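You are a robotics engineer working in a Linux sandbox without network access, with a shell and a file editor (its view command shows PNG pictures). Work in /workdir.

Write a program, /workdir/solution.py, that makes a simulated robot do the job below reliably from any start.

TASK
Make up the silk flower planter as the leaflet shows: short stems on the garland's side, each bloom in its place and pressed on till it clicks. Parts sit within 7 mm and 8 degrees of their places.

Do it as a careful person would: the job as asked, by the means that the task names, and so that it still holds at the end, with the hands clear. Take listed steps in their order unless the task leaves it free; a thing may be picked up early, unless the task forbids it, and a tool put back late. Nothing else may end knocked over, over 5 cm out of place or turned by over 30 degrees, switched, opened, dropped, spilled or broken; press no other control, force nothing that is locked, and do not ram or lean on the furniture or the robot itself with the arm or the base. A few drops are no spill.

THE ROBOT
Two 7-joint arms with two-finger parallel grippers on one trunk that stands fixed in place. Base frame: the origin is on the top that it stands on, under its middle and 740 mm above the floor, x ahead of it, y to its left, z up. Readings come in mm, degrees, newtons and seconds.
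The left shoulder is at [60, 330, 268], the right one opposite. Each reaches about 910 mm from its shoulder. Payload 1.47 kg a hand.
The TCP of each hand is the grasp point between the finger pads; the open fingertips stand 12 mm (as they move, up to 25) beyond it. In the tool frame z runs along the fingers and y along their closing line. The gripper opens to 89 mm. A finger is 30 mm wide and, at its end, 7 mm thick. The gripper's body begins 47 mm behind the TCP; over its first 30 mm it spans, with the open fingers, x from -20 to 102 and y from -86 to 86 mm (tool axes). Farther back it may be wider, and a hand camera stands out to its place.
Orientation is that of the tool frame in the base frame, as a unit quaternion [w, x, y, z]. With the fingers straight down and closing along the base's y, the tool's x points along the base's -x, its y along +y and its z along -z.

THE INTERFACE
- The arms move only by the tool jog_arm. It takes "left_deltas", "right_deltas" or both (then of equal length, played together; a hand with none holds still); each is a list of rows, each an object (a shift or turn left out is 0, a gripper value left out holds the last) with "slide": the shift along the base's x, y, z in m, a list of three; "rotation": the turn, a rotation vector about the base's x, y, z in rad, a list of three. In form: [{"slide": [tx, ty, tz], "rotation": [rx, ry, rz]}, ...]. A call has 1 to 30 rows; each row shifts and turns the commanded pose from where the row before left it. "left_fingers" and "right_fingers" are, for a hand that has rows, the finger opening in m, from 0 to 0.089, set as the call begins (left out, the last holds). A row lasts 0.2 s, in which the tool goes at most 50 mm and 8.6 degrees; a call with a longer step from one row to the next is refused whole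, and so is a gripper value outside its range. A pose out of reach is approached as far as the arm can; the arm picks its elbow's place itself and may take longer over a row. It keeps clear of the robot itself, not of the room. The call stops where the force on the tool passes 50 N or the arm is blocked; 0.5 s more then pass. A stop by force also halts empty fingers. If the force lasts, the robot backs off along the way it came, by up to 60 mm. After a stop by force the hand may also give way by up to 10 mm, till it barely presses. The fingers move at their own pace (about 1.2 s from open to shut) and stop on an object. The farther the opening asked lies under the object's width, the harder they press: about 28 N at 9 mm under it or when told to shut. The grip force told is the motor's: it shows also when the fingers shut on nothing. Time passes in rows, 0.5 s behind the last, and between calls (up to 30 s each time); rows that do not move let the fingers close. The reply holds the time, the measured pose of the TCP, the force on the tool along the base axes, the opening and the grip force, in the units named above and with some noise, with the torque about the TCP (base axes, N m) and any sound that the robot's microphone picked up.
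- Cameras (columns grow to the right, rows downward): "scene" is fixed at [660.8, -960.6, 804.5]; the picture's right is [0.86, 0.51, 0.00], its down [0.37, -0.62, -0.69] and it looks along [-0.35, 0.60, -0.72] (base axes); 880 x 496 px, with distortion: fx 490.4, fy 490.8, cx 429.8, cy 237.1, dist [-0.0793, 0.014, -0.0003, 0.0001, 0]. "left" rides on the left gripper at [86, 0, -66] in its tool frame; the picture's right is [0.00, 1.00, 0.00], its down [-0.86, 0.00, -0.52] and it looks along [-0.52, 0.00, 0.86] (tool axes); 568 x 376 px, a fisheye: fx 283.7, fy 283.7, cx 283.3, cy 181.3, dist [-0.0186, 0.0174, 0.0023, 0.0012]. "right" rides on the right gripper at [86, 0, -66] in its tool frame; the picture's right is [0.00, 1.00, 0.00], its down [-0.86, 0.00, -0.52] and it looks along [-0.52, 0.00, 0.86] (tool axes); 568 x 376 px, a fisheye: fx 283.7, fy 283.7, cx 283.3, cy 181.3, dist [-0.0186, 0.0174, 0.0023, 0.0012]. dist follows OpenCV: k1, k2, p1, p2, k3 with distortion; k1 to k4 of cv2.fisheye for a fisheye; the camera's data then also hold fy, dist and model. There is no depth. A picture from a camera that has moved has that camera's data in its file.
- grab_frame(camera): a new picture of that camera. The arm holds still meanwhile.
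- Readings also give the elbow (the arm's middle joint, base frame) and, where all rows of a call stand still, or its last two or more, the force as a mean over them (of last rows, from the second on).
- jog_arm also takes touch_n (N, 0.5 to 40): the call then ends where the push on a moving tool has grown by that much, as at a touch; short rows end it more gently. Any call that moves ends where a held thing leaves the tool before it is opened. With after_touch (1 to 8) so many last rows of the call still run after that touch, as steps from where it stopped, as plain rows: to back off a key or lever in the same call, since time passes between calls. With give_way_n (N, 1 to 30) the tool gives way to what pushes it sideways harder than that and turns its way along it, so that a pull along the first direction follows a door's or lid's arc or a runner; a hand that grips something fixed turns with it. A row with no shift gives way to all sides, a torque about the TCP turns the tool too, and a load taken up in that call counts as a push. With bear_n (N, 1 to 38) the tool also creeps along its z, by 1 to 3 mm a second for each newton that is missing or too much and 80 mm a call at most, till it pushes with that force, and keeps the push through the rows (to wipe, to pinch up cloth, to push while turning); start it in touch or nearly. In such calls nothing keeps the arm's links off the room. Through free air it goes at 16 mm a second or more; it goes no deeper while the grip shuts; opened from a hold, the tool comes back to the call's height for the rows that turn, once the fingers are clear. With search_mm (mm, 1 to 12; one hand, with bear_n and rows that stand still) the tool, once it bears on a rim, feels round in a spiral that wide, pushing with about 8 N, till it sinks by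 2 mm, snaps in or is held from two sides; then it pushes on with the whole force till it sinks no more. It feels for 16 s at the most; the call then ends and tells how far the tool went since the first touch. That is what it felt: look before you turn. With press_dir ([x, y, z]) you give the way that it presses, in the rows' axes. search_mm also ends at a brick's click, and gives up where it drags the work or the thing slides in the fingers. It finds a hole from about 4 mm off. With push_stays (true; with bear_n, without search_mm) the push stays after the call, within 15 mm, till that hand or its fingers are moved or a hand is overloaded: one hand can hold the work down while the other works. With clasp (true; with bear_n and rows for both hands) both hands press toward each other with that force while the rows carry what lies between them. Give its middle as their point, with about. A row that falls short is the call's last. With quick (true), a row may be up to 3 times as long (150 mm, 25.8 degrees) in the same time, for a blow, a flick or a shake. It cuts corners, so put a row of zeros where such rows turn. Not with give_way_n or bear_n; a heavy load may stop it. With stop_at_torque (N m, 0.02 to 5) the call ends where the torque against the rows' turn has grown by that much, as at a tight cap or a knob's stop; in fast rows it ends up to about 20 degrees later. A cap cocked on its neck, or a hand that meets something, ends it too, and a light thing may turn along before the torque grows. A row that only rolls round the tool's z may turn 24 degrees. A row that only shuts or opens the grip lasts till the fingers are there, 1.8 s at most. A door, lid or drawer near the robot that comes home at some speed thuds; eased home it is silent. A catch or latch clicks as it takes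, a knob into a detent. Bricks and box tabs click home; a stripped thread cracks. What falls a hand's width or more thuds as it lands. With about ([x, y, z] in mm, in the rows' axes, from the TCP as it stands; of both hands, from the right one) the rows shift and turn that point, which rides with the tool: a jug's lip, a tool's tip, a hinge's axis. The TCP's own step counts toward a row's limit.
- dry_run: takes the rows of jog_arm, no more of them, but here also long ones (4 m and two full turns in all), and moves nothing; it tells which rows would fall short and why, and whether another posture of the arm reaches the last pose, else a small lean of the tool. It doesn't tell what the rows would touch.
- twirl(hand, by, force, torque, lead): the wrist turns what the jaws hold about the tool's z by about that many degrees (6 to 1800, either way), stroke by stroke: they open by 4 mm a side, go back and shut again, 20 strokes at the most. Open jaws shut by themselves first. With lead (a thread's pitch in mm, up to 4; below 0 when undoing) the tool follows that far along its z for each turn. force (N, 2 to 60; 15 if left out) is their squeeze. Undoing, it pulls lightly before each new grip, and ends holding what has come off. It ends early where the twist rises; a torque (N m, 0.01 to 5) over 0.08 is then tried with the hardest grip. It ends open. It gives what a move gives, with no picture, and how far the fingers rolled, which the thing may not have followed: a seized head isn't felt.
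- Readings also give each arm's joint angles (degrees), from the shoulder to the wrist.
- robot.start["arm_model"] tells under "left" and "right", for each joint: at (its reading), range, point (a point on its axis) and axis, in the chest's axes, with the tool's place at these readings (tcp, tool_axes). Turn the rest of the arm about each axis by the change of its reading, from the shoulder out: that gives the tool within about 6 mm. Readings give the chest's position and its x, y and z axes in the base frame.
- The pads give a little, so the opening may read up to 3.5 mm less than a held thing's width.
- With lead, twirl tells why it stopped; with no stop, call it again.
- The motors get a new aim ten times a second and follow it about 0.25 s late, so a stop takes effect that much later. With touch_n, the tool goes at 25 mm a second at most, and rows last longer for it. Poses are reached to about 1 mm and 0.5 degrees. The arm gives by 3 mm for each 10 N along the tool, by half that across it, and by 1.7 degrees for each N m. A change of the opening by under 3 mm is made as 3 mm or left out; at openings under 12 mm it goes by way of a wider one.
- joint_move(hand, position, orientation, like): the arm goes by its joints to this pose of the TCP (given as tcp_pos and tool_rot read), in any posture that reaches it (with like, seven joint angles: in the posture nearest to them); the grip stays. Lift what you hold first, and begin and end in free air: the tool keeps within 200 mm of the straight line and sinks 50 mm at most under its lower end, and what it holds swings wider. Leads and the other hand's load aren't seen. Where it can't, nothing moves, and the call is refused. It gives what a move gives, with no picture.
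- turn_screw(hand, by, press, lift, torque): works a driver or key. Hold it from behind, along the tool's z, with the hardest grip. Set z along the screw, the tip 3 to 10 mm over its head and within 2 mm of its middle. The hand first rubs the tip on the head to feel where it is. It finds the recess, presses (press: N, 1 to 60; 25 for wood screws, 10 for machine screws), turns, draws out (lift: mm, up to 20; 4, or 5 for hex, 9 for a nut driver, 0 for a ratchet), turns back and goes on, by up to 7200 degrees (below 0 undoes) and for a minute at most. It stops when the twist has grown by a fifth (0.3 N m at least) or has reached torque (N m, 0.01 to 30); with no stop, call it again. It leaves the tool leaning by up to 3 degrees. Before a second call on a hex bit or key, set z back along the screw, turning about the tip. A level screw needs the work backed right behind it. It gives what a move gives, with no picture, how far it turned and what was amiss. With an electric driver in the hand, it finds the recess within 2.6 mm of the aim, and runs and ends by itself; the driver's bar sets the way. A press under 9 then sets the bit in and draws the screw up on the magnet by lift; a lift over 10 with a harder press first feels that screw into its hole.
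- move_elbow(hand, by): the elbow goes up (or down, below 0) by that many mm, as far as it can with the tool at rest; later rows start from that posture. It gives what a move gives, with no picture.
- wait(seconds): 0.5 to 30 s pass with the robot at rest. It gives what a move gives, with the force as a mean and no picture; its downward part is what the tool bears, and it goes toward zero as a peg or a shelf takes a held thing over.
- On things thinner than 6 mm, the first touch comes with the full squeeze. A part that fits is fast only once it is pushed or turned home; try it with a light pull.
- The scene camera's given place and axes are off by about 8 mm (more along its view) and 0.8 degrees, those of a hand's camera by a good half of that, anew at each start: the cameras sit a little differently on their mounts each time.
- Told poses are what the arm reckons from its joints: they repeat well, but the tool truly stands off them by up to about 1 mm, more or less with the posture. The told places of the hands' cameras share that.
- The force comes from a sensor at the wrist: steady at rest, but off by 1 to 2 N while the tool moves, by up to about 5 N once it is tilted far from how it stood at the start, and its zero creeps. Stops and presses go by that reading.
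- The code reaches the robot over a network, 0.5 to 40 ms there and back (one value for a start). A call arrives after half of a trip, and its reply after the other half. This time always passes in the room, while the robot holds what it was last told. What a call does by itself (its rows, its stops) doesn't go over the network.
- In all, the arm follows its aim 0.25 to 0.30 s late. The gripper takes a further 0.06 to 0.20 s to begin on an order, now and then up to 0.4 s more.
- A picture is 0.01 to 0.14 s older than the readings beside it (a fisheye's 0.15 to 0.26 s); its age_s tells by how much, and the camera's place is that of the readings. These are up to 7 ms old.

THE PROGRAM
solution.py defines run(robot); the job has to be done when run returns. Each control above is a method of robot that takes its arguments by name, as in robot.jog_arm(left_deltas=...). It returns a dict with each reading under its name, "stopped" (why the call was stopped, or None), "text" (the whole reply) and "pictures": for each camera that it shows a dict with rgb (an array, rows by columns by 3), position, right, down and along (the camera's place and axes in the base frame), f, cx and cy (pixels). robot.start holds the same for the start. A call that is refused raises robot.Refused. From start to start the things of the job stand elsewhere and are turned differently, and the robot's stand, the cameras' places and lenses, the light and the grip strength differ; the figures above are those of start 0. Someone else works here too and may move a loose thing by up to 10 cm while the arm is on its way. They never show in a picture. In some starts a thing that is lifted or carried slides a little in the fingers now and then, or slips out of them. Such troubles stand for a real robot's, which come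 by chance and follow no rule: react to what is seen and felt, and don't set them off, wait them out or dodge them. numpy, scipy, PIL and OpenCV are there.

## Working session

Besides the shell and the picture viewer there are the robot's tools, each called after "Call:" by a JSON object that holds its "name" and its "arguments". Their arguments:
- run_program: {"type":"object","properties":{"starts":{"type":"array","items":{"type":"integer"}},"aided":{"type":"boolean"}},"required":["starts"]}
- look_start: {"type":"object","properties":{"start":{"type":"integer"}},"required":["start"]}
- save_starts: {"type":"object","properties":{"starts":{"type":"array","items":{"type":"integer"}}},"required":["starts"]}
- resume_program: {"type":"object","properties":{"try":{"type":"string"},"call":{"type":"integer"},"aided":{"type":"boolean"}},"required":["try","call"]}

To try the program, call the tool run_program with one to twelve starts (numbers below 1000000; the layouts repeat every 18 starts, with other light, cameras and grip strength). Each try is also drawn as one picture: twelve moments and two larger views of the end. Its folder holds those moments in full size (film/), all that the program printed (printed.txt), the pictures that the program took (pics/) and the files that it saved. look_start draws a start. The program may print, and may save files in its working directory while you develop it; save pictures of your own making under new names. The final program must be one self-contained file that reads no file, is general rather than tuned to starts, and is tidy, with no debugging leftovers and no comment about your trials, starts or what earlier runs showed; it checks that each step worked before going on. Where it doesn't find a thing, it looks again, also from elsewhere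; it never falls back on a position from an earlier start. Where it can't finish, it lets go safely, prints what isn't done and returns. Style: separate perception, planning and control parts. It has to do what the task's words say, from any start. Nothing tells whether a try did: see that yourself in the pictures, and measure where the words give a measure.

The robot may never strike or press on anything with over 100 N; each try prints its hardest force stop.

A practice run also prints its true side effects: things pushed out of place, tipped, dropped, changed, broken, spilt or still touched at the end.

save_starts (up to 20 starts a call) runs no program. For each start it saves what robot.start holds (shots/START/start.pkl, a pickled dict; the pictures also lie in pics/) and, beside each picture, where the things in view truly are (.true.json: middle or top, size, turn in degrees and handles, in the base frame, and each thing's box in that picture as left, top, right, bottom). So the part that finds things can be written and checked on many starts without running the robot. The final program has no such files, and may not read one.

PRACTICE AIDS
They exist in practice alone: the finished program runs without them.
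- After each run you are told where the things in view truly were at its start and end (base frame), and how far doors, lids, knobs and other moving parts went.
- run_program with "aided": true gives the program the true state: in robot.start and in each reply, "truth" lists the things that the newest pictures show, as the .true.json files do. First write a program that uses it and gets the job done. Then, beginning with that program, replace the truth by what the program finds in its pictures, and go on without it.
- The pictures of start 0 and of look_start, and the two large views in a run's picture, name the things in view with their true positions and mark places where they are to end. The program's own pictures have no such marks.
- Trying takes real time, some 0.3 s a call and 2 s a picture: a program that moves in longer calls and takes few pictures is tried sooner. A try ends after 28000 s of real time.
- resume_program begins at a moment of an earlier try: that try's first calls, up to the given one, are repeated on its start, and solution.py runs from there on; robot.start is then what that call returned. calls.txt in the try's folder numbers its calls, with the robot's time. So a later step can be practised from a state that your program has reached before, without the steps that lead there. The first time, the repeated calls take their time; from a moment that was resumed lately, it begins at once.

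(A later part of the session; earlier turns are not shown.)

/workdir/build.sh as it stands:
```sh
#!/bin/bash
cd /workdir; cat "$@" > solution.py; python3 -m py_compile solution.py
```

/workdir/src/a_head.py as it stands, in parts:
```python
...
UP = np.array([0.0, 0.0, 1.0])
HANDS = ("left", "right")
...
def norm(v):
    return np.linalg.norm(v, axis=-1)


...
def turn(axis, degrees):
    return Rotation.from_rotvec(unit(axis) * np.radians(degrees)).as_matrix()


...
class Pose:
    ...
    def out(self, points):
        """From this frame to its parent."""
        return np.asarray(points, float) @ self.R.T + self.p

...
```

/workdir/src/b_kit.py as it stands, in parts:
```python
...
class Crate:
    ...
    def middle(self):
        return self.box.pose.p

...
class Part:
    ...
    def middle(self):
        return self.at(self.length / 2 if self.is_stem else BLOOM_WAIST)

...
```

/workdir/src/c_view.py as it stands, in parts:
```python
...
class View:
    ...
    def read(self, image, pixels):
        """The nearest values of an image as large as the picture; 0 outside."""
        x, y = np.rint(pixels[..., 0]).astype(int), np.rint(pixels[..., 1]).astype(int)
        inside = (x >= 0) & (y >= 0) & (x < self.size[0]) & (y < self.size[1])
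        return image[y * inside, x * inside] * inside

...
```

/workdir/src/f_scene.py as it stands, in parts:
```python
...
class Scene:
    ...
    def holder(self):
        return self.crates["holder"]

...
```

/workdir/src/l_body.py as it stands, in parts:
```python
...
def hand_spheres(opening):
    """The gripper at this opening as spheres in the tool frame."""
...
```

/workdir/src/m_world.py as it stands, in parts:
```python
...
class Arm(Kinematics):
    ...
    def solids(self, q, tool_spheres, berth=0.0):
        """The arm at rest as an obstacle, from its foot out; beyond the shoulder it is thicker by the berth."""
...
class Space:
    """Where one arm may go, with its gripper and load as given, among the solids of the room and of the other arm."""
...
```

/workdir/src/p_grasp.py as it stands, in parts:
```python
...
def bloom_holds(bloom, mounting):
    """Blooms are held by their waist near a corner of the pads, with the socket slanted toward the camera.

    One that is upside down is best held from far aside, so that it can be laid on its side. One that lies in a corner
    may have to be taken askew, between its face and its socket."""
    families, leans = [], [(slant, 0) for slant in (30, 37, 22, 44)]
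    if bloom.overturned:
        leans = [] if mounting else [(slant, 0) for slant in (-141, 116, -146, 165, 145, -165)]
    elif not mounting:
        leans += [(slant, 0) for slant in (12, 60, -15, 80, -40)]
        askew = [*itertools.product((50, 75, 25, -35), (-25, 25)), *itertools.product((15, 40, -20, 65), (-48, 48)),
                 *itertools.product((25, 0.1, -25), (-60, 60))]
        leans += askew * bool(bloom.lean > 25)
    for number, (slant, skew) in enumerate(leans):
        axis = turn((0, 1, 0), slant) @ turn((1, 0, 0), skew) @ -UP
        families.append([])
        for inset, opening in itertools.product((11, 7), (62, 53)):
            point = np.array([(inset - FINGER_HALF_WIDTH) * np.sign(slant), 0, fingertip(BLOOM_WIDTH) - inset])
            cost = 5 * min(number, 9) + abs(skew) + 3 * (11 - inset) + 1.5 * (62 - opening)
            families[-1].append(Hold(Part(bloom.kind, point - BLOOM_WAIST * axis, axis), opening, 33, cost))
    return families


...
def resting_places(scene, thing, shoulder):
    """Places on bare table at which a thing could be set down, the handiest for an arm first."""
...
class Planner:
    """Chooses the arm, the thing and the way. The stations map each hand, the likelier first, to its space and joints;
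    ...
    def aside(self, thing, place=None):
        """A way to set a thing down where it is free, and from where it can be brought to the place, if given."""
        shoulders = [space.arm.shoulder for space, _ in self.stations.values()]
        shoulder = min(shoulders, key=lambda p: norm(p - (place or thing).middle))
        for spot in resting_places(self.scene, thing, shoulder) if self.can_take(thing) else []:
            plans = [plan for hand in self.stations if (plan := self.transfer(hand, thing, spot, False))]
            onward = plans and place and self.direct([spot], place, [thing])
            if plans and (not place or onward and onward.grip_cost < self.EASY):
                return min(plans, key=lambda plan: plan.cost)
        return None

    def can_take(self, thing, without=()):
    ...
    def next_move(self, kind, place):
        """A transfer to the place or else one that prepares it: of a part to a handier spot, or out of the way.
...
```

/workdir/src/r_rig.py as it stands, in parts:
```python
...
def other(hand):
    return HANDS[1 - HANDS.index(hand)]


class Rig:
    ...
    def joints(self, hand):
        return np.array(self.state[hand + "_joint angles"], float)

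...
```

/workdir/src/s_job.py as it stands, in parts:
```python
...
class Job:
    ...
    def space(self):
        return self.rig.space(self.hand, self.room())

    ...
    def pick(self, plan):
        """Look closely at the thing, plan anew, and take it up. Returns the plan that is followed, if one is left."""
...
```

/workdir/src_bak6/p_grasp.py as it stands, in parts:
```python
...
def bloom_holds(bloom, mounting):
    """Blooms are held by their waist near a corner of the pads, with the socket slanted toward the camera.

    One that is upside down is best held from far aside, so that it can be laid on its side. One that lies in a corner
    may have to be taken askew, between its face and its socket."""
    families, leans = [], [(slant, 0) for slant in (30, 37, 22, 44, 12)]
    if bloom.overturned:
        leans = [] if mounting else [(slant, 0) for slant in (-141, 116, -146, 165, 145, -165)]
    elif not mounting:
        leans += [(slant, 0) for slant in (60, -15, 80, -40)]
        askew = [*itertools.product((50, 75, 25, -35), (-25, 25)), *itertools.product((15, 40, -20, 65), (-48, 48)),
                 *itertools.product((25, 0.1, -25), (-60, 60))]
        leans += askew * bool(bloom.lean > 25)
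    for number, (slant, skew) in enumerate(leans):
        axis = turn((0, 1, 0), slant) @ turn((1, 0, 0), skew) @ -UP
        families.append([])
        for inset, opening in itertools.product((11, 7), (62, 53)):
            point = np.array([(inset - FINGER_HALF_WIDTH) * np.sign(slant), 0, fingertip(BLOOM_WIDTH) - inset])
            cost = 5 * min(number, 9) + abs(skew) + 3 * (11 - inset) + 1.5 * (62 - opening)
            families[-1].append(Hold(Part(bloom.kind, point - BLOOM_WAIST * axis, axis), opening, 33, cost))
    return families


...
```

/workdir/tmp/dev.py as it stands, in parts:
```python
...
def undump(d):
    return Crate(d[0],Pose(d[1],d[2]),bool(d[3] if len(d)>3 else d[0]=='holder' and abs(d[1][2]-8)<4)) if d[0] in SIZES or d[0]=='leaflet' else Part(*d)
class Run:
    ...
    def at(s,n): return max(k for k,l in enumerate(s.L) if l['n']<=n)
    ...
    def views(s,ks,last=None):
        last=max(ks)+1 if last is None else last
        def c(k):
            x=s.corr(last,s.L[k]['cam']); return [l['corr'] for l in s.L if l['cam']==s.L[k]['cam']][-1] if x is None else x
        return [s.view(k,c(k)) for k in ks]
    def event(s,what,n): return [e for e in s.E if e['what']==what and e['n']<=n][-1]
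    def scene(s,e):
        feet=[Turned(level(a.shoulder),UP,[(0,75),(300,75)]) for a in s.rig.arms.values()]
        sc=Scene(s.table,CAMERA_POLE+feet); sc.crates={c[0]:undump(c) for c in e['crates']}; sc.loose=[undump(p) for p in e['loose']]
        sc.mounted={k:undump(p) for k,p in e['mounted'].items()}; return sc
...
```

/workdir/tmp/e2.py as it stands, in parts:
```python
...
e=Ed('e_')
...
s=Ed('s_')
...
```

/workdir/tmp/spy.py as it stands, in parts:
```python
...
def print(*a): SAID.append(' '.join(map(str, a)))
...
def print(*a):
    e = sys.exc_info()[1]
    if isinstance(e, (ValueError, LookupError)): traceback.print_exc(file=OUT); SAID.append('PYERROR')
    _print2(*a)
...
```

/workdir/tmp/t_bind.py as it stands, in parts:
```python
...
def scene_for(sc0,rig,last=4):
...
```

```bash
cd /workdir && python - <<'E'
p='src/p_grasp.py'; s=open(p).read()
def rep(a,b):
    global s
    assert s.count(a)==1,a; s=s.replace(a,b)
rep('''    """Blooms are held by their waist near a corner of the pads, with the socket slanted toward the camera.

    One that is upside down is best held from far aside, so that it can be laid on its side. One that lies in a corner
    may have to be taken askew, between its face and its socket."""
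    families, leans = [], [(slant, 0) for slant in (30, 37, 22, 44)]''',
'''    """Blooms are held by their waist near a corner of the pads, with the socket slanted toward the camera. A steep
    hold is less sure, and is for mounting where room is short.

    One that is upside down is best held from far aside, so that it can be laid on its side. One that lies in a corner
    may have to be taken askew, between its face and its socket."""
    families, leans = [], [(slant, 0) for slant in (30, 37, 22, 44, 12)]''')
rep("for slant in (12, 60, -15, 80, -40)]","for slant in (60, -15, 80, -40)]")
rep('''        axis = turn((0, 1, 0), slant) @ turn((1, 0, 0), skew) @ -UP
        families.append([])
''','''        axis = turn((0, 1, 0), slant) @ turn((1, 0, 0), skew) @ -UP
        least = 5 * min(number, 9) + abs(skew) + 25 * (mounting and slant < 20)
        families.append([])
''')
rep("cost = 5 * min(number, 9) + abs(skew) + 3 * (11 - inset)","cost = least + 3 * (11 - inset)")
rep('''        """A way to set a thing down where it is free, and from where it can be brought to the place, if given."""
        shoulders = [space.arm.shoulder for space, _ in self.stations.values()]
        shoulder = min(shoulders, key=lambda p: norm(p - (place or thing).middle))
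        for spot in resting_places(self.scene, thing, shoulder) if self.can_take(thing) else []:
''','''        """A way to set a thing down where it is free, and from where it can be brought to the place, if given.

        Spots that are handy for the nearer arm are tried first, then those for the other."""
        shoulders = sorted((space.arm.shoulder for space, _ in self.stations.values()),
                           key=lambda shoulder: norm(shoulder - (place or thing).middle))
        spots = (spot for shoulder in shoulders for spot in resting_places(self.scene, thing, shoulder))
        for spot in spots if self.can_take(thing) else []:
''')
open(p,'w').write(s)
E
cat > tmp/t_hand.py <<'E'
__name__='x'; A=sys_argv=__import__('sys').argv[1:]; __import__('sys').argv=['']; exec(open('/workdir/tmp/t_bind.py').read())
def plan_text(p): return p and f"{p.hand} {p.thing.middle.round()} -> {p.place.middle.round()} mount {p.mounting} cost {p.hold.cost:.0f}+{p.pick.cost:.0f}+{p.put.cost:.0f}"
for nm in A:
  R=Run(nm); e=[x for x in R.E if x['what']=='plan' and x['kind']=='yellow'][-1]; sc0=R.scene(e); rig=R.rig; rig.state=R.L[0]['state']
  st=R.event('stock',e['n']); V=R.views(st['views']); rig.state=R.L[0]['state']; rig.loads=dict.fromkeys(HANDS)
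  for j in range(4):
    sc,place=scene_for(sc0,rig); sc.views=V; sc.loose=[p for p in sc0.loose if p.kind=='yellow'][:1]; out=[]
    near=min(HANDS,key=lambda h:norm(rig.arms[h].shoulder-sc.holder.middle))
    for k in range(4):
        stations={h:(Space(rig.arms[h],hand_spheres(50),[],rig.solids(other(h))[:1]),rig.joints(h)) for h in (near,other(near))}
        t=time.time(); p=Planner(sc,stations,[]).next_move('yellow',place); out.append(f"{plan_text(p)} ({time.time()-t:.0f}s)")
        if not p or p.mounting: break
        sc.loose=[p.place]
    print(int(nm.split('start')[1])%18,' || '.join(out),flush=True)
E
(timeout 560 python tmp/t_hand.py 037_start90 037_start92 037_start95 033_start64 > tmp/o1.txt 2>&1 &
timeout 560 python tmp/t_hand.py 037_start87 037_start88 037_start89 037_start93 > tmp/o2.txt 2>&1; wait); cat tmp/o1.txt tmp/o2.txt
```

```text
0 right [ 552. -595.   29.] -> [ 270. -460.  167.] mount True cost 27+12+158 (4s)
0 right [ 552. -595.   29.] -> [ 270. -464.  167.] mount True cost 70+7+173 (3s)
0 right [ 552. -595.   29.] -> [ 276. -464.  167.] mount True cost 57+7+171 (3s)
0 right [ 552. -595.   29.] -> [ 267. -461.  167.] mount True cost 57+7+133 (3s)
2 right [ 756. -438.   26.] -> [ 274. -365.  166.] mount True cost 22+34+151 (2s)
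2 right [ 756. -438.   26.] -> [ 544. -306.   27.] mount False cost 20+32+5 (14s) || left [ 544. -306.   27.] -> [ 277. -368.  166.] mount True cost 12+11+54 (7s)
2 right [ 756. -438.   26.] -> [ 276. -366.  166.] mount True cost 22+35+139 (3s)
2 right [ 756. -438.   26.] -> [ 275. -370.  166.] mount True cost 22+35+158 (3s)
5 right [ 80. -43.  27.] -> [288. 229. 167.] mount True cost 22+10+46 (5s)
5 right [ 80. -43.  27.] -> [282. 234. 167.] mount True cost 22+9+51 (5s)
5 right [ 80. -43.  27.] -> [285. 235. 167.] mount True cost 22+9+54 (5s)
5 left [ 80. -43.  27.] -> [285. 237. 167.] mount True cost 12+14+128 (6s)
10 left [239. -16.  28.] -> [285. 242. 167.] mount True cost 12+11+107 (9s)
10 right [239. -16.  28.] -> [287. 227. 167.] mount True cost 22+6+55 (8s)
10 right [239. -16.  28.] -> [289. 235. 167.] mount True cost 22+5+54 (8s)
10 left [239. -16.  28.] -> [284. 235. 167.] mount True cost 12+11+122 (7s)
15 right [400.  70.  27.] -> [276. 225. 166.] mount True cost 57+4+46 (7s)
15 right [400.  70.  27.] -> [277. 222. 166.] mount True cost 57+4+80 (6s)
15 right [400.  70.  27.] -> [282. 221. 166.] mount True cost 57+4+62 (6s)
15 right [400.  70.  27.] -> [274. 224. 166.] mount True cost 57+4+64 (8s)
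16 left [186. -61.  27.] -> [285. 236. 166.] mount True cost 12+12+123 (7s)
16 right [186. -61.  27.] -> [288. 233. 166.] mount True cost 22+7+60 (7s)
16 right [186. -61.  27.] -> [286. 236. 166.] mount True cost 22+6+52 (7s)
16 right [186. -61.  27.] -> [286. 231. 166.] mount True cost 22+7+44 (7s)
17 right [385.  52.  27.] -> [285. 211. 165.] mount True cost 12+5+44 (7s)
17 right [385.  52.  27.] -> [279. 216. 165.] mount True cost 22+4+40 (7s)
17 right [385.  52.  27.] -> [282. 216. 165.] mount True cost 12+5+48 (7s)
17 right [385.  52.  27.] -> [282. 218. 165.] mount True cost 57+4+64 (7s)
3 left [461. 116.  26.] -> [294. 253. 166.] mount True cost 17+12+81 (4s)
3 left [461. 116.  26.] -> [296. 239. 166.] mount True cost 17+11+109 (8s)
3 left [461. 116.  26.] -> [298. 247. 166.] mount True cost 17+11+90 (4s)
3 left [461. 116.  26.] -> [292. 247. 166.] mount True cost 17+11+92 (4s)
```

```bash
cd /workdir && sed 's/^for nm in A:/_bh=bloom_holds\ndef bloom_holds(b,m): return _bh(b,m)[:4] if m else _bh(b,m)\nfor nm in A:/' tmp/t_hand.py > tmp/t_hand2.py
cat > tmp/t_106.py <<'E'
exec(open('/workdir/tmp/dev.py').read())
def plan_text(p): return p and f"{p.hand} {p.thing.middle.round()} -> {p.place.middle.round()} mount {p.mounting} cost {p.hold.cost:.0f}+{p.pick.cost:.0f}+{p.put.cost:.0f}"
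for nm,n in (('039_start106',491),('037_start88',374),('033_start70',367)):
    R=Run(nm); e=R.event('plan',n); sc=R.scene(e); rig=R.rig; sc.views=R.views(R.event('stock',n)['views']); rig.state=R.L[R.at(e['n'])]['state']; rig.loads=dict.fromkeys(HANDS)
    stations={h:(Space(rig.arms[h],hand_spheres(50),[],rig.solids(other(h))[:1]),rig.joints(h)) for h in ('left','right')}
    print(nm,plan_text(Planner(sc,stations,[]).next_move(e['kind'],undump(e['place']))),flush=True)
E
(timeout 560 python tmp/t_hand2.py 037_start90 > tmp/o1.txt 2>&1 & timeout 560 python tmp/t_106.py > tmp/o2.txt 2>&1; wait); cat tmp/o1.txt tmp/o2.txt; awk 'length>120' src/*.py
```

```text
0 right [ 552. -595.   29.] -> [ 270. -460.  167.] mount True cost 27+12+158 (3s)
0 right [ 552. -595.   29.] -> [ 396. -142.   27.] mount False cost 0+10+10 (37s) || left [ 396. -142.   27.] -> [ 270. -464.  167.] mount True cost 17+9+97 (5s)
0 right [ 552. -595.   29.] -> [ 456. -588.   27.] mount False cost 0+10+3 (15s) || right [ 456. -588.   27.] -> [ 276. -464.  167.] mount True cost 22+7+188 (3s)
0 right [ 552. -595.   29.] -> [333. -77.  27.] mount False cost 0+10+10 (38s) || left [333. -77.  27.] -> [ 267. -461.  167.] mount True cost 12+6+92 (5s)
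039_start106 left [80. 80. 28.] -> [272. 184. 222.] mount True cost 10+36+4
037_start88 left [167. 226.  26.] -> [395. 300. 220.] mount True cost 0+14+8
033_start70 left [81. 79. 28.] -> [396. 298. 221.] mount True cost 10+41+7
```

```bash
cd /workdir && cp -r src src_bak12 && ./build.sh src/*.py && md5sum solution.py && grep -nE "open\(|pickle|SPY|truth|start ?[0-9]" solution.py | head; python -m pyflakes solution.py 2>/dev/null | head
```

```text
115edfbc59b11e8a875bd3c6e2fca286  solution.py
```

Call:
{"name": "run_program", "arguments": {"starts": [120,121,122,123,124,125,126,127,128,129,130,131], "aided": false}}

```text
start 120: the program ran to its end; ended at 989 s after 671 calls; force stops 0; side effects: none; picture: runs/048_start120/film.png
truly, at the start (base frame, mm): garland planter middle [343.0, 252.0, 26.0], turned -138.0 degrees; stem holder middle [425.0, 188.0, 31.0], turned -136.0 degrees; short stem middle [419.0, 555.0, 12.0], turned 134.0 degrees; long stem middle [597.0, 453.0, 94.0], turned -135.0 degrees; short stem middle [681.0, 527.0, 12.0], turned -15.0 degrees; long stem middle [617.0, 337.0, 8.0], turned -40.0 degrees; short stem middle [344.0, 410.0, 12.0], turned -171.0 degrees; long stem middle [649.0, 329.0, 13.0], turned 50.0 degrees; silk bloom middle [342.0, 18.0, 20.0], turned 142.0 degrees; silk bloom middle [209.0, 245.0, 20.0], turned -130.0 degrees; silk bloom middle [292.0, 61.0, 20.0], turned 131.0 degrees; silk bloom middle [249.0, -40.0, 20.0], turned 56.0 degrees; silk bloom middle [78.0, 124.0, 20.0], turned -2.0 degrees; silk bloom middle [121.0, 201.0, 20.0], turned 90.0 degrees; planter leaflet middle [673.0, 108.0, 133.0], turned -146.0 degrees; bloom board middle [166.0, 67.0, 12.0], turned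 -135.0 degrees
truly, at the end (base frame, mm): garland planter middle [343.0, 252.0, 26.0], turned -139.0 degrees; stem holder middle [344.0, 253.0, 39.0], turned -138.0 degrees; short stem middle [410.0, 331.0, 87.0], turned -99.0 degrees; long stem middle [402.0, 279.0, 115.0], turned -80.0 degrees; short stem middle [348.0, 274.0, 87.0], turned -97.0 degrees; long stem middle [277.0, 176.0, 115.0], turned 74.0 degrees; short stem middle [290.0, 222.0, 87.0], turned -12.0 degrees; long stem middle [336.0, 229.0, 115.0], turned 151.0 degrees; silk bloom middle [411.0, 335.0, 160.0], turned -112.0 degrees; silk bloom middle [402.0, 284.0, 215.0], turned -91.0 degrees; silk bloom middle [349.0, 279.0, 160.0], turned -56.0 degrees; silk bloom middle [342.0, 226.0, 215.0], turned 63.0 degrees; silk bloom middle [286.0, 224.0, 160.0], turned 149.0 degrees; silk bloom middle [275.0, 172.0, 215.0], turned 121.0 degrees
Trouble: the short stem is no longer where it was seen.
The planter is made up.

start 121: the program ran to its end; ended at 937 s after 629 calls; force stops 0; side effects: none; picture: runs/048_start121/film.png
truly, at the start (base frame, mm): garland planter middle [368.0, -297.0, 26.0], turned -45.0 degrees; stem holder middle [434.0, -226.0, 31.0], turned -43.0 degrees; short stem middle [255.0, 36.0, 9.0], turned -36.0 degrees; long stem middle [144.0, -135.0, 39.0], turned -135.0 degrees; short stem middle [245.0, -299.0, 12.0], turned -28.0 degrees; long stem middle [336.0, 0.0, 8.0], turned 56.0 degrees; short stem middle [84.0, -201.0, 12.0], turned 130.0 degrees; long stem middle [159.0, -268.0, 8.0], turned -167.0 degrees; silk bloom middle [496.0, -508.0, 20.0], turned 4.0 degrees; silk bloom middle [670.0, -426.0, 20.0], turned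 147.0 degrees; silk bloom middle [501.0, -406.0, 30.0], turned 135.0 degrees; silk bloom middle [343.0, -416.0, 20.0], turned -40.0 degrees; silk bloom middle [558.0, -602.0, 20.0], turned 152.0 degrees; silk bloom middle [581.0, -315.0, 20.0], turned 36.0 degrees; stem block middle [202.0, -103.0, 18.0], turned -45.0 degrees; planter leaflet middle [688.0, -118.0, 133.0], turned -37.0 degrees
truly, at the end (base frame, mm): garland planter middle [366.0, -299.0, 26.0], turned -45.0 degrees; stem holder middle [365.0, -299.0, 39.0], turned -45.0 degrees; short stem middle [334.0, -293.0, 87.0], turned 146.0 degrees; long stem middle [389.0, -299.0, 115.0], turned 104.0 degrees; short stem middle [399.0, -351.0, 87.0], turned 77.0 degrees; long stem middle [328.0, -242.0, 115.0], turned 151.0 degrees; short stem middle [276.0, -239.0, 87.0], turned -124.0 degrees; long stem middle [447.0, -366.0, 115.0], turned -123.0 degrees; silk bloom middle [398.0, -355.0, 160.0], turned -3.0 degrees; silk bloom middle [450.0, -362.0, 215.0], turned 46.0 degrees; silk bloom middle [336.0, -296.0, 160.0], turned 61.0 degrees; silk bloom middle [391.0, -303.0, 215.0], turned 11.0 degrees; silk bloom middle [279.0, -233.0, 160.0], turned 38.0 degrees; silk bloom middle [334.0, -247.0, 215.0], turned 23.0 degrees
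The planter is made up.

start 122: the program ran to its end; ended at 1202 s after 725 calls; force stops 0; side effects: none; picture: runs/048_start122/film.png
truly, at the start (base frame, mm): garland planter middle [389.0, -307.0, 26.0], turned 134.0 degrees; stem holder middle [384.0, -104.0, 31.0], turned -60.0 degrees; short stem middle [119.0, -159.0, 9.0], turned 66.0 degrees; long stem middle [18.0, -135.0, 8.0], turned 1.0 degrees; short stem middle [197.0, -390.0, 9.0], turned 155.0 degrees; long stem middle [204.0, 36.0, 11.0], turned 134.0 degrees; short stem middle [250.0, -441.0, 9.0], turned -131.0 degrees; long stem middle [525.0, -227.0, 11.0], turned -167.0 degrees; silk bloom middle [605.0, -636.0, 20.0], turned -89.0 degrees; silk bloom middle [554.0, -313.0, 20.0], turned 154.0 degrees; silk bloom middle [677.0, -414.0, 20.0], turned 78.0 degrees; silk bloom middle [696.0, -499.0, 20.0], turned -46.0 degrees; silk bloom middle [414.0, -465.0, 20.0], turned 61.0 degrees; silk bloom middle [513.0, -468.0, 30.0], turned 105.0 degrees; planter leaflet middle [544.0, 36.0, 133.0], turned -45.0 degrees; stem block middle [202.0, -103.0, 18.0], turned -45.0 degrees
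truly, at the end (base frame, mm): garland planter middle [390.0, -306.0, 26.0], turned 134.0 degrees; stem holder middle [389.0, -307.0, 39.0], turned -46.0 degrees; short stem middle [411.0, -312.0, 87.0], turned -171.0 degrees; long stem middle [309.0, -247.0, 114.0], turned -55.0 degrees; short stem middle [361.0, -253.0, 87.0], turned -34.0 degrees; long stem middle [421.0, -368.0, 115.0], turned -125.0 degrees; short stem middle [473.0, -367.0, 87.0], turned 116.0 degrees; long stem middle [360.0, -306.0, 115.0], turned -140.0 degrees; silk bloom middle [477.0, -371.0, 160.0], turned -148.0 degrees; silk bloom middle [426.0, -365.0, 215.0], turned 154.0 degrees; silk bloom middle [415.0, -311.0, 160.0], turned 4.0 degrees; silk bloom middle [363.0, -303.0, 215.0], turned 122.0 degrees; silk bloom middle [357.0, -251.0, 160.0], turned 174.0 degrees; silk bloom middle [309.0, -243.0, 215.0], turned 152.0 degrees
Trouble: the right arm was stopped: stopped in row 2 (right hand): the held thing left the tool; the commanded pose is now the measured one.
The planter is made up.

start 123: the program ran to its end; ended at 1133 s after 736 calls; force stops 0; side effects: none; picture: runs/048_start123/film.png
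truly, at the start (base frame, mm): garland planter middle [331.0, 255.0, 26.0], turned -133.0 degrees; stem holder middle [417.0, 191.0, 31.0], turned -135.0 degrees; short stem middle [539.0, 306.0, 12.0], turned 80.0 degrees; long stem middle [601.0, 279.0, 11.0], turned -147.0 degrees; short stem middle [678.0, 452.0, 9.0], turned 135.0 degrees; long stem middle [646.0, 372.0, 8.0], turned 142.0 degrees; short stem middle [472.0, 556.0, 12.0], turned 31.0 degrees; long stem middle [305.0, 464.0, 11.0], turned -165.0 degrees; silk bloom middle [273.0, 69.0, 20.0], turned -15.0 degrees; silk bloom middle [260.0, -24.0, 20.0], turned 177.0 degrees; silk bloom middle [100.0, -70.0, 20.0], turned -70.0 degrees; silk bloom middle [33.0, 88.0, 20.0], turned -61.0 degrees; silk bloom middle [400.0, 69.0, 20.0], turned 68.0 degrees; silk bloom middle [174.0, 246.0, 20.0], turned -120.0 degrees; planter leaflet middle [580.0, 36.0, 133.0], turned -137.0 degrees; stem block middle [534.0, 435.0, 18.0], turned -135.0 degrees
truly, at the end (base frame, mm): garland planter middle [330.0, 256.0, 26.0], turned -133.0 degrees; stem holder middle [329.0, 257.0, 39.0], turned -133.0 degrees; short stem middle [276.0, 218.0, 87.0], turned -57.0 degrees; long stem middle [381.0, 291.0, 115.0], turned 173.0 degrees; short stem middle [329.0, 279.0, 87.0], turned -121.0 degrees; long stem middle [323.0, 227.0, 115.0], turned -144.0 degrees; short stem middle [389.0, 339.0, 87.0], turned -88.0 degrees; long stem middle [271.0, 174.0, 115.0], turned 61.0 degrees; silk bloom middle [273.0, 222.0, 160.0], turned 137.0 degrees; silk bloom middle [388.0, 290.0, 215.0], turned -104.0 degrees; silk bloom middle [331.0, 283.0, 160.0], turned 62.0 degrees; silk bloom middle [326.0, 230.0, 215.0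], turned -114.0 degrees; silk bloom middle [389.0, 344.0, 160.0], turned 127.0 degrees; silk bloom middle [269.0, 170.0, 215.0], turned -36.0 degrees
Trouble: the fingers closed to 32 mm on the red bloom.
The planter is made up.

start 124: the program ran to its end; ended at 903 s after 625 calls; force stops 0; side effects: none; picture: runs/048_start124/film.png
truly, at the start (base frame, mm): garland planter middle [339.0, 269.0, 26.0], turned -135.0 degrees; stem holder middle [397.0, 185.0, 31.0], turned -134.0 degrees; short stem middle [278.0, 334.0, 12.0], turned 59.0 degrees; long stem middle [438.0, 553.0, 14.0], turned -122.0 degrees; short stem middle [373.0, 547.0, 9.0], turned 12.0 degrees; long stem middle [553.0, 409.0, 94.0], turned -135.0 degrees; short stem middle [529.0, 172.0, 12.0], turned 60.0 degrees; long stem middle [635.0, 329.0, 11.0], turned -170.0 degrees; silk bloom middle [216.0, 126.0, 30.0], turned -132.0 degrees; silk bloom middle [167.0, 226.0, 20.0], turned -55.0 degrees; silk bloom middle [297.0, 38.0, 20.0], turned 66.0 degrees; silk bloom middle [114.0, 148.0, 20.0], turned 129.0 degrees; silk bloom middle [187.0, -61.0, 20.0], turned 58.0 degrees; silk bloom middle [79.0, 81.0, 20.0], turned -78.0 degrees; planter leaflet middle [618.0, 27.0, 133.0], turned -140.0 degrees; stem block middle [534.0, 435.0, 18.0], turned -135.0 degrees
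truly, at the end (base frame, mm): garland planter middle [340.0, 268.0, 26.0], turned -135.0 degrees; stem holder middle [339.0, 267.0, 39.0], turned -135.0 degrees; short stem middle [402.0, 347.0, 87.0], turned -100.0 degrees; long stem middle [399.0, 300.0, 115.0], turned -4.0 degrees; short stem middle [280.0, 231.0, 87.0], turned -123.0 degrees; long stem middle [275.0, 178.0, 115.0], turned -108.0 degrees; short stem middle [344.0, 290.0, 87.0], turned -79.0 degrees; long stem middle [331.0, 243.0, 115.0], turned 159.0 degrees; silk bloom middle [402.0, 352.0, 160.0], turned 23.0 degrees; silk bloom middle [395.0, 300.0, 215.0], turned 57.0 degrees; silk bloom middle [342.0, 296.0, 160.0], turned -147.0 degrees; silk bloom middle [335.0, 241.0, 215.0], turned 151.0 degrees; silk bloom middle [282.0, 237.0, 160.0], turned 166.0 degrees; silk bloom middle [276.0, 182.0, 215.0], turned -99.0 degrees
The planter is made up.

start 125: the program ran to its end; ended at 2091 s after 1365 calls; force stops 0; side effects: none; picture: runs/048_start125/film.png
truly, at the start (base frame, mm): garland planter middle [336.0, 252.0, 26.0], turned -132.0 degrees; stem holder middle [417.0, 191.0, 31.0], turned -135.0 degrees; short stem middle [335.0, 515.0, 12.0], turned 144.0 degrees; long stem middle [585.0, 322.0, 11.0], turned 174.0 degrees; short stem middle [628.0, 417.0, 12.0], turned 58.0 degrees; long stem middle [411.0, 575.0, 11.0], turned 44.0 degrees; short stem middle [215.0, 295.0, 12.0], turned 27.0 degrees; long stem middle [483.0, 147.0, 11.0], turned -103.0 degrees; silk bloom middle [129.0, 176.0, 20.0], turned -34.0 degrees; silk bloom middle [125.0, 77.0, 30.0], turned -132.0 degrees; silk bloom middle [235.0, 20.0, 17.0], turned 10.0 degrees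; silk bloom middle [311.0, 1.0, 20.0], turned -72.0 degrees; silk bloom middle [385.0, 52.0, 20.0], turned 116.0 degrees; silk bloom middle [184.0, -65.0, 20.0], turned 123.0 degrees; planter leaflet middle [572.0, 36.0, 133.0], turned -135.0 degrees; stem block middle [534.0, 435.0, 18.0], turned -135.0 degrees
truly, at the end (base frame, mm): garland planter middle [337.0, 252.0, 26.0], turned -133.0 degrees; stem holder middle [337.0, 253.0, 39.0], turned -133.0 degrees; short stem middle [392.0, 340.0, 87.0], turned -145.0 degrees; long stem middle [274.0, 166.0, 115.0], turned 151.0 degrees; short stem middle [284.0, 214.0, 87.0], turned -53.0 degrees; long stem middle [334.0, 232.0, 115.0], turned 91.0 degrees; short stem middle [340.0, 276.0, 87.0], turned -76.0 degrees; long stem middle [387.0, 288.0, 115.0], turned 166.0 degrees; silk bloom middle [282.0, 218.0, 160.0], turned -129.0 degrees; silk bloom middle [280.0, 161.0, 215.0], turned -179.0 degrees; silk bloom middle [552.0, -202.0, 20.0], turned 106.0 degrees; silk bloom middle [334.0, 228.0, 215.0], turned -2.0 degrees; silk bloom middle [396.0, 344.0, 160.0], turned -22.0 degrees; silk bloom middle [393.0, 285.0, 215.0], turned -167.0 degrees
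Trouble: the left arm was stopped: stopped in row 2 (left hand): the held thing left the tool; the commanded pose is now the measured one.
Trouble: the short stem sticks 10 mm above its place.
Trouble: the left arm was stopped on its way: stopped (left hand): the held thing left the tool; the commanded pose is now the measured one.
Trouble: no way is found to bring the purple bloom to its place.
Trouble: no way is found to bring the purple bloom to its place.
Trouble: no way is found to bring the purple bloom to its place.
Trouble: no way is found to bring the purple bloom to its place.
Trouble: no way is found to bring the purple bloom to its place.
Trouble: no way is found to bring the purple bloom to its place.
Trouble: no way is found to bring the purple bloom to its place.
Trouble: no way is found to bring the purple bloom to its place.
Trouble: no way is found to bring the purple bloom to its place.
Trouble: no way is found to bring the purple bloom to its place.
Trouble: no way is found to bring the purple bloom to its place.
Trouble: no way is found to bring the purple bloom to its place.
Not done: purple.

start 126: the program ran to its end; ended at 200 s after 197 calls; force stops 15, the hardest at 80 N; side effects: none; picture: runs/048_start126/film.png
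truly, at the start (base frame, mm): garland planter middle [323.0, -425.0, 26.0], turned -132.0 degrees; stem holder middle [441.0, -217.0, 31.0], turned 149.0 degrees; short stem middle [164.0, -197.0, 12.0], turned -41.0 degrees; long stem middle [217.0, 60.0, 11.0], turned -24.0 degrees; short stem middle [182.0, -128.0, 66.0], turned -45.0 degrees; long stem middle [61.0, -202.0, 11.0], turned -40.0 degrees; short stem middle [269.0, -274.0, 12.0], turned -155.0 degrees; long stem middle [311.0, -34.0, 11.0], turned -87.0 degrees; silk bloom middle [551.0, -592.0, 20.0], turned -121.0 degrees; silk bloom middle [494.0, -547.0, 20.0], turned 102.0 degrees; silk bloom middle [702.0, -412.0, 20.0], turned -176.0 degrees; silk bloom middle [631.0, -378.0, 20.0], turned -142.0 degrees; silk bloom middle [531.0, -377.0, 30.0], turned -38.0 degrees; silk bloom middle [663.0, -575.0, 20.0], turned -35.0 degrees; planter leaflet middle [550.0, -11.0, 133.0], turned -45.0 degrees; stem block middle [202.0, -103.0, 18.0], turned -45.0 degrees
truly, at the end (base frame, mm): garland planter middle [323.0, -425.0, 26.0], turned -132.0 degrees; stem holder middle [441.0, -217.0, 31.0], turned 149.0 degrees; short stem middle [164.0, -197.0, 12.0], turned -41.0 degrees; long stem middle [217.0, 60.0, 11.0], turned -24.0 degrees; short stem middle [182.0, -128.0, 66.0], turned -45.0 degrees; long stem middle [61.0, -202.0, 11.0], turned -40.0 degrees; short stem middle [269.0, -274.0, 12.0], turned -155.0 degrees; long stem middle [311.0, -34.0, 11.0], turned -87.0 degrees; silk bloom middle [551.0, -592.0, 20.0], turned -121.0 degrees; silk bloom middle [494.0, -547.0, 20.0], turned 102.0 degrees; silk bloom middle [702.0, -412.0, 20.0], turned -176.0 degrees; silk bloom middle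 [631.0, -378.0, 20.0], turned -142.0 degrees; silk bloom middle [531.0, -377.0, 30.0], turned -38.0 degrees; silk bloom middle [663.0, -575.0, 20.0], turned -35.0 degrees
 is now the measured one.
Trouble: the left arm was stopped on its way: stopped (left hand): the force on the tool passed its limit at 50 N (the readings are from after the stop); the commanded pose is now the measured one.
Trouble: the left arm was stopped on its way: stopped (left hand): the force on the tool passed its limit at 50 N (the readings are from after the stop); the commanded pose is now the measured one.
Trouble: the left arm was stopped on its way: stopped (left hand): the force on the tool passed its limit at 59 N (the readings are from after the stop); the commanded pose is now the measured one.
Trouble: the left arm was stopped on its way: stopped (left hand): the force on the tool passed its limit at 60 N (the readings are from after the stop); the commanded pose is now the measured one.
Trouble: the left arm was stopped on its way: stopped (left hand): the force on the tool passed its limit at 50 N (the readings are from after the stop); the commanded pose is now the measured one.
Trouble: the left arm was stopped on its way: stopped (left hand): the force on the tool passed its limit at 77 N (the readings are from after the stop); the commanded pose is now the measured one.
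Trouble: the left arm was stopped on its way: stopped (left hand): the force on the tool passed its limit at 52 N (the readings are from after the stop); the commanded pose is now the measured one.
Trouble: the left arm was stopped on its way: stopped (left hand): the force on the tool passed its limit at 74 N (the readings are from after the stop); the commanded pose is now the measured one.
Trouble: the left arm was stopped on its way: stopped (left hand): the force on the tool passed its limit at 50 N (the readings are from after the stop); the commanded pose is now the measured one.
Trouble: the left arm was stopped on its way: stopped (left hand): the force on the tool passed its limit at 50 N (the readings are from after the stop); the commanded pose is now the measured one.
Trouble: the left arm was stopped on its way: stopped (left hand): the force on the tool passed its limit at 70 N (the readings are from after the stop); the commanded pose is now the measured one.
Trouble: the left arm was stopped on its way: stopped (left hand): the force on the tool passed its limit at 80 N (the readings are from after the stop); the commanded pose is now the measured one.
Not done: holder, long, long, long, short, short, short, red, white, red, yellow, purple, yellow.

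start 127: the program ran to its end; ended at 921 s after 630 calls; force stops 0; side effects: none; picture: runs/048_start127/film.png
truly, at the start (base frame, mm): garland planter middle [322.0, -246.0, 26.0], turned -46.0 degrees; stem holder middle [411.0, -211.0, 31.0], turned -45.0 degrees; short stem middle [396.0, -51.0, 12.0], turned 151.0 degrees; long stem middle [311.0, -36.0, 11.0], turned 70.0 degrees; short stem middle [147.0, -93.0, 66.0], turned -45.0 degrees; long stem middle [138.0, -214.0, 11.0], turned -75.0 degrees; short stem middle [231.0, 16.0, 12.0], turned 129.0 degrees; long stem middle [296.0, 173.0, 14.0], turned -173.0 degrees; silk bloom middle [332.0, -389.0, 20.0], turned -20.0 degrees; silk bloom middle [621.0, -345.0, 20.0], turned -51.0 degrees; silk bloom middle [627.0, -542.0, 20.0], turned 14.0 degrees; silk bloom middle [497.0, -399.0, 30.0], turned -70.0 degrees; silk bloom middle [290.0, -327.0, 20.0], turned -129.0 degrees; silk bloom middle [441.0, -503.0, 20.0], turned -175.0 degrees; planter leaflet middle [549.0, 12.0, 133.0], turned -47.0 degrees; bloom board middle [545.0, -449.0, 12.0], turned -44.0 degrees
truly, at the end (base frame, mm): garland planter middle [322.0, -245.0, 26.0], turned -46.0 degrees; stem holder middle [322.0, -244.0, 39.0], turned -46.0 degrees; short stem middle [297.0, -237.0, 87.0], turned 78.0 degrees; long stem middle [403.0, -311.0, 115.0], turned -166.0 degrees; short stem middle [242.0, -181.0, 87.0], turned -19.0 degrees; long stem middle [290.0, -193.0, 115.0], turned -117.0 degrees; short stem middle [355.0, -297.0, 87.0], turned 76.0 degrees; long stem middle [347.0, -245.0, 115.0], turned 107.0 degrees; silk bloom middle [352.0, -303.0, 160.0], turned -91.0 degrees; silk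 bloom middle [294.0, -189.0, 215.0], turned -76.0 degrees; silk bloom middle [296.0, -243.0, 160.0], turned -7.0 degrees; silk bloom middle [348.0, -249.0, 215.0], turned 77.0 degrees; silk bloom middle [238.0, -179.0, 160.0], turned 135.0 degrees; silk bloom middle [410.0, -311.0, 215.0], turned -159.0 degrees
The planter is made up.

start 128: the program ran to its end; ended at 1056 s after 701 calls; force stops 0; side effects: none; picture: runs/048_start128/film.png
truly, at the start (base frame, mm): garland planter middle [325.0, -326.0, 26.0], turned -128.0 degrees; stem holder middle [426.0, -141.0, 31.0], turned 141.0 degrees; short stem middle [297.0, 9.0, 12.0], turned 7.0 degrees; long stem middle [183.0, -39.0, 94.0], turned -45.0 degrees; short stem middle [105.0, -199.0, 12.0], turned 105.0 degrees; long stem middle [287.0, -103.0, 8.0], turned -150.0 degrees; short stem middle [119.0, 38.0, 12.0], turned 101.0 degrees; long stem middle [199.0, -258.0, 11.0], turned 44.0 degrees; silk bloom middle [757.0, -438.0, 20.0], turned 102.0 degrees; silk bloom middle [492.0, -349.0, 20.0], turned 169.0 degrees; silk bloom middle [549.0, -590.0, 20.0], turned 58.0 degrees; silk bloom middle [631.0, -369.0, 20.0], turned 58.0 degrees; silk bloom middle [375.0, -433.0, 20.0], turned 174.0 degrees; silk bloom middle [601.0, -470.0, 30.0], turned -27.0 degrees; planter leaflet middle [612.0, -86.0, 133.0], turned -48.0 degrees; stem block middle [202.0, -103.0, 18.0], turned -45.0 degrees
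truly, at the end (base frame, mm): garland planter middle [326.0, -327.0, 26.0], turned -128.0 degrees; stem holder middle [324.0, -327.0, 39.0], turned 52.0 degrees; short stem middle [375.0, -238.0, 87.0], turned -99.0 degrees; long stem middle [320.0, -356.0, 115.0], turned -139.0 degrees; short stem middle [325.0, -306.0, 87.0], turned -75.0 degrees; long stem middle [269.0, -423.0, 115.0], turned -153.0 degrees; short stem middle [277.0, -369.0, 87.0], turned -34.0 degrees; long stem middle [370.0, -287.0, 115.0], turned 179.0 degrees; silk bloom middle [377.0, -232.0, 160.0], turned -27.0 degrees; silk bloom middle [375.0, -287.0, 215.0], turned 132.0 degrees; silk bloom middle [324.0, -301.0, 160.0], turned 122.0 degrees; silk bloom middle [323.0, -353.0, 215.0], turned -46.0 degrees; silk bloom middle [274.0, -365.0, 160.0], turned -57.0 degrees; silk bloom middle [275.0, -422.0, 215.0], turned -139.0 degrees
Trouble: the right arm was stopped: stopped in row 3 (right hand): the held thing left the tool; the commanded pose is now the measured one.
The planter is made up.

start 129: the program ran to its end; ended at 1145 s after 758 calls; force stops 0; side effects: none; picture: runs/048_start129/film.png
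truly, at the start (base frame, mm): garland planter middle [352.0, 277.0, 26.0], turned -136.0 degrees; stem holder middle [417.0, 191.0, 31.0], turned -135.0 degrees; short stem middle [723.0, 430.0, 12.0], turned -51.0 degrees; long stem middle [734.0, 297.0, 8.0], turned -93.0 degrees; short stem middle [577.0, 343.0, 12.0], turned -163.0 degrees; long stem middle [381.0, 486.0, 11.0], turned -19.0 degrees; short stem middle [447.0, 540.0, 12.0], turned 22.0 degrees; long stem middle [259.0, 384.0, 11.0], turned 8.0 degrees; silk bloom middle [169.0, 182.0, 20.0], turned -69.0 degrees; silk bloom middle [272.0, -26.0, 20.0], turned 175.0 degrees; silk bloom middle [301.0, 65.0, 20.0], turned -59.0 degrees; silk bloom middle [42.0, 109.0, 20.0], turned -81.0 degrees; silk bloom middle [462.0, 115.0, 20.0], turned 135.0 degrees; silk bloom middle [183.0, -90.0, 20.0], turned 159.0 degrees; planter leaflet middle [598.0, 35.0, 133.0], turned -137.0 degrees; stem block middle [534.0, 435.0, 18.0], turned -135.0 degrees
truly, at the end (base frame, mm): garland planter middle [353.0, 277.0, 26.0], turned -136.0 degrees; stem holder middle [351.0, 277.0, 39.0], turned -136.0 degrees; short stem middle [412.0, 360.0, 87.0], turned -144.0 degrees; long stem middle [289.0, 196.0, 115.0], turned 85.0 degrees; short stem middle [296.0, 240.0, 87.0], turned -80.0 degrees; long stem middle [343.0, 253.0, 115.0], turned 142.0 degrees; short stem middle [357.0, 298.0, 87.0], turned -80.0 degrees; long stem middle [405.0, 310.0, 115.0], turned -179.0 degrees; silk bloom middle [295.0, 245.0, 160.0], turned 106.0 degrees; silk bloom middle [291.0, 191.0, 215.0], turned -163.0 degrees; silk bloom middle [356.0, 303.0, 160.0], turned 62.0 degrees; silk bloom middle [347.0, 250.0, 215.0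], turned -90.0 degrees; silk bloom middle [417.0, 364.0, 160.0], turned -164.0 degrees; silk bloom middle [412.0, 311.0, 215.0], turned -120.0 degrees
Trouble: the short stem sticks 4 mm above its place.
The planter is made up.

start 130: the program ran to its end; ended at 1043 s after 698 calls; force stops 0; side effects: none; picture: runs/048_start130/film.png
truly, at the start (base frame, mm): garland planter middle [351.0, 265.0, 26.0], turned -133.0 degrees; stem holder middle [422.0, 156.0, 31.0], turned 32.0 degrees; short stem middle [205.0, 343.0, 12.0], turned 63.0 degrees; long stem middle [711.0, 435.0, 11.0], turned -148.0 degrees; short stem middle [606.0, 312.0, 12.0], turned -37.0 degrees; long stem middle [339.0, 489.0, 11.0], turned 54.0 degrees; short stem middle [487.0, 526.0, 12.0], turned 54.0 degrees; long stem middle [784.0, 345.0, 8.0], turned 50.0 degrees; silk bloom middle [169.0, 12.0, 30.0], turned 16.0 degrees; silk bloom middle [175.0, 181.0, 20.0], turned 167.0 degrees; silk bloom middle [238.0, -38.0, 20.0], turned -88.0 degrees; silk bloom middle [90.0, -46.0, 20.0], turned -105.0 degrees; silk bloom middle [297.0, 24.0, 20.0], turned 6.0 degrees; silk bloom middle [102.0, 141.0, 20.0], turned 69.0 degrees; planter leaflet middle [543.0, 13.0, 133.0], turned -134.0 degrees; stem block middle [534.0, 435.0, 18.0], turned -135.0 degrees
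truly, at the end (base frame, mm): garland planter middle [351.0, 265.0, 26.0], turned -133.0 degrees; stem holder middle [351.0, 265.0, 39.0], turned 47.0 degrees; short stem middle [354.0, 287.0, 87.0], turned -77.0 degrees; long stem middle [346.0, 242.0, 115.0], turned 128.0 degrees; short stem middle [410.0, 348.0, 87.0], turned -96.0 degrees; long stem middle [403.0, 299.0, 115.0], turned 175.0 degrees; short stem middle [296.0, 226.0, 87.0], turned -98.0 degrees; long stem middle [287.0, 178.0, 115.0], turned 162.0 degrees; silk bloom middle [411.0, 352.0, 160.0], turned 105.0 degrees; silk bloom middle [409.0, 297.0, 215.0], turned -133.0 degrees; silk bloom middle [351.0, 292.0, 160.0], turned 113.0 degrees; silk bloom middle [349.0, 238.0, 215.0], turned -144.0 degrees; silk bloom middle [295.0, 233.0, 160.0], turned 106.0 degrees; silk bloom middle [291.0, 177.0, 215.0], turned 77.0 degrees
The planter is made up.

start 131: the program ran to its end; ended at 1686 s after 975 calls; force stops 0; side effects: none; picture: runs/048_start131/film.png
truly, at the start (base frame, mm): garland planter middle [339.0, 269.0, 26.0], turned -135.0 degrees; stem holder middle [496.0, 221.0, 31.0], turned -142.0 degrees; short stem middle [365.0, 587.0, 12.0], turned -12.0 degrees; long stem middle [630.0, 420.0, 11.0], turned 49.0 degrees; short stem middle [620.0, 348.0, 12.0], turned 14.0 degrees; long stem middle [262.0, 378.0, 11.0], turned -135.0 degrees; short stem middle [411.0, 448.0, 12.0], turned -71.0 degrees; long stem middle [510.0, 365.0, 94.0], turned -135.0 degrees; silk bloom middle [194.0, -70.0, 20.0], turned 178.0 degrees; silk bloom middle [242.0, 68.0, 20.0], turned -71.0 degrees; silk bloom middle [378.0, 104.0, 20.0], turned -48.0 degrees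; silk bloom middle [183.0, 359.0, 20.0], turned -97.0 degrees; silk bloom middle [81.0, -43.0, 20.0], turned -62.0 degrees; silk bloom middle [82.0, 137.0, 17.0], turned -149.0 degrees; planter leaflet middle [638.0, 58.0, 133.0], turned -125.0 degrees; stem block middle [534.0, 435.0, 18.0], turned -135.0 degrees
truly, at the end (base frame, mm): garland planter middle [340.0, 269.0, 26.0], turned -135.0 degrees; stem holder middle [341.0, 269.0, 39.0], turned -136.0 degrees; short stem middle [351.0, 142.0, 30.0], turned -117.0 degrees; long stem middle [333.0, 245.0, 115.0], turned 148.0 degrees; short stem middle [404.0, 350.0, 87.0], turned -96.0 degrees; long stem middle [276.0, 187.0, 115.0], turned 110.0 degrees; short stem middle [347.0, 292.0, 87.0], turned -50.0 degrees; long stem middle [393.0, 303.0, 115.0], turned 172.0 degrees; silk bloom middle [194.0, -70.0, 20.0], turned 178.0 degrees; silk bloom middle [333.0, -62.0, 20.0], turned -77.0 degrees; silk bloom middle [378.0, 103.0, 20.0], turned -48.0 degrees; silk bloom middle [183.0, 359.0, 20.0], turned -97.0 degrees; silk bloom middle [81.0, -43.0, 20.0], turned -62.0 degrees; silk bloom middle [82.0, 137.0, 17.0], turned -149.0 degrees
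Trouble: the short stem is no longer where it was seen.
Trouble: no stem is seen standing in hole 4.
Trouble: no way is found to bring the short stem to its place.
Trouble: no way is found to bring the short stem to its place.
Trouble: no way is found to bring the short stem to its place.
Trouble: no way is found to bring the short stem to its place.
Trouble: no way is found to bring the short stem to its place.
Trouble: no way is found to bring the short stem to its place.
Trouble: no way is found to bring the short stem to its place.
Trouble: no way is found to bring the short stem to its place.
Trouble: no way is found to bring the short stem to its place.
Trouble: no way is found to bring the short stem to its place.
Trouble: no way is found to bring the short stem to its place.
Trouble: no way is found to bring the short stem to its place.
Trouble: no way is found to bring the short stem to its place.
Not done: short, red, white, red, yellow, purple, yellow.
```

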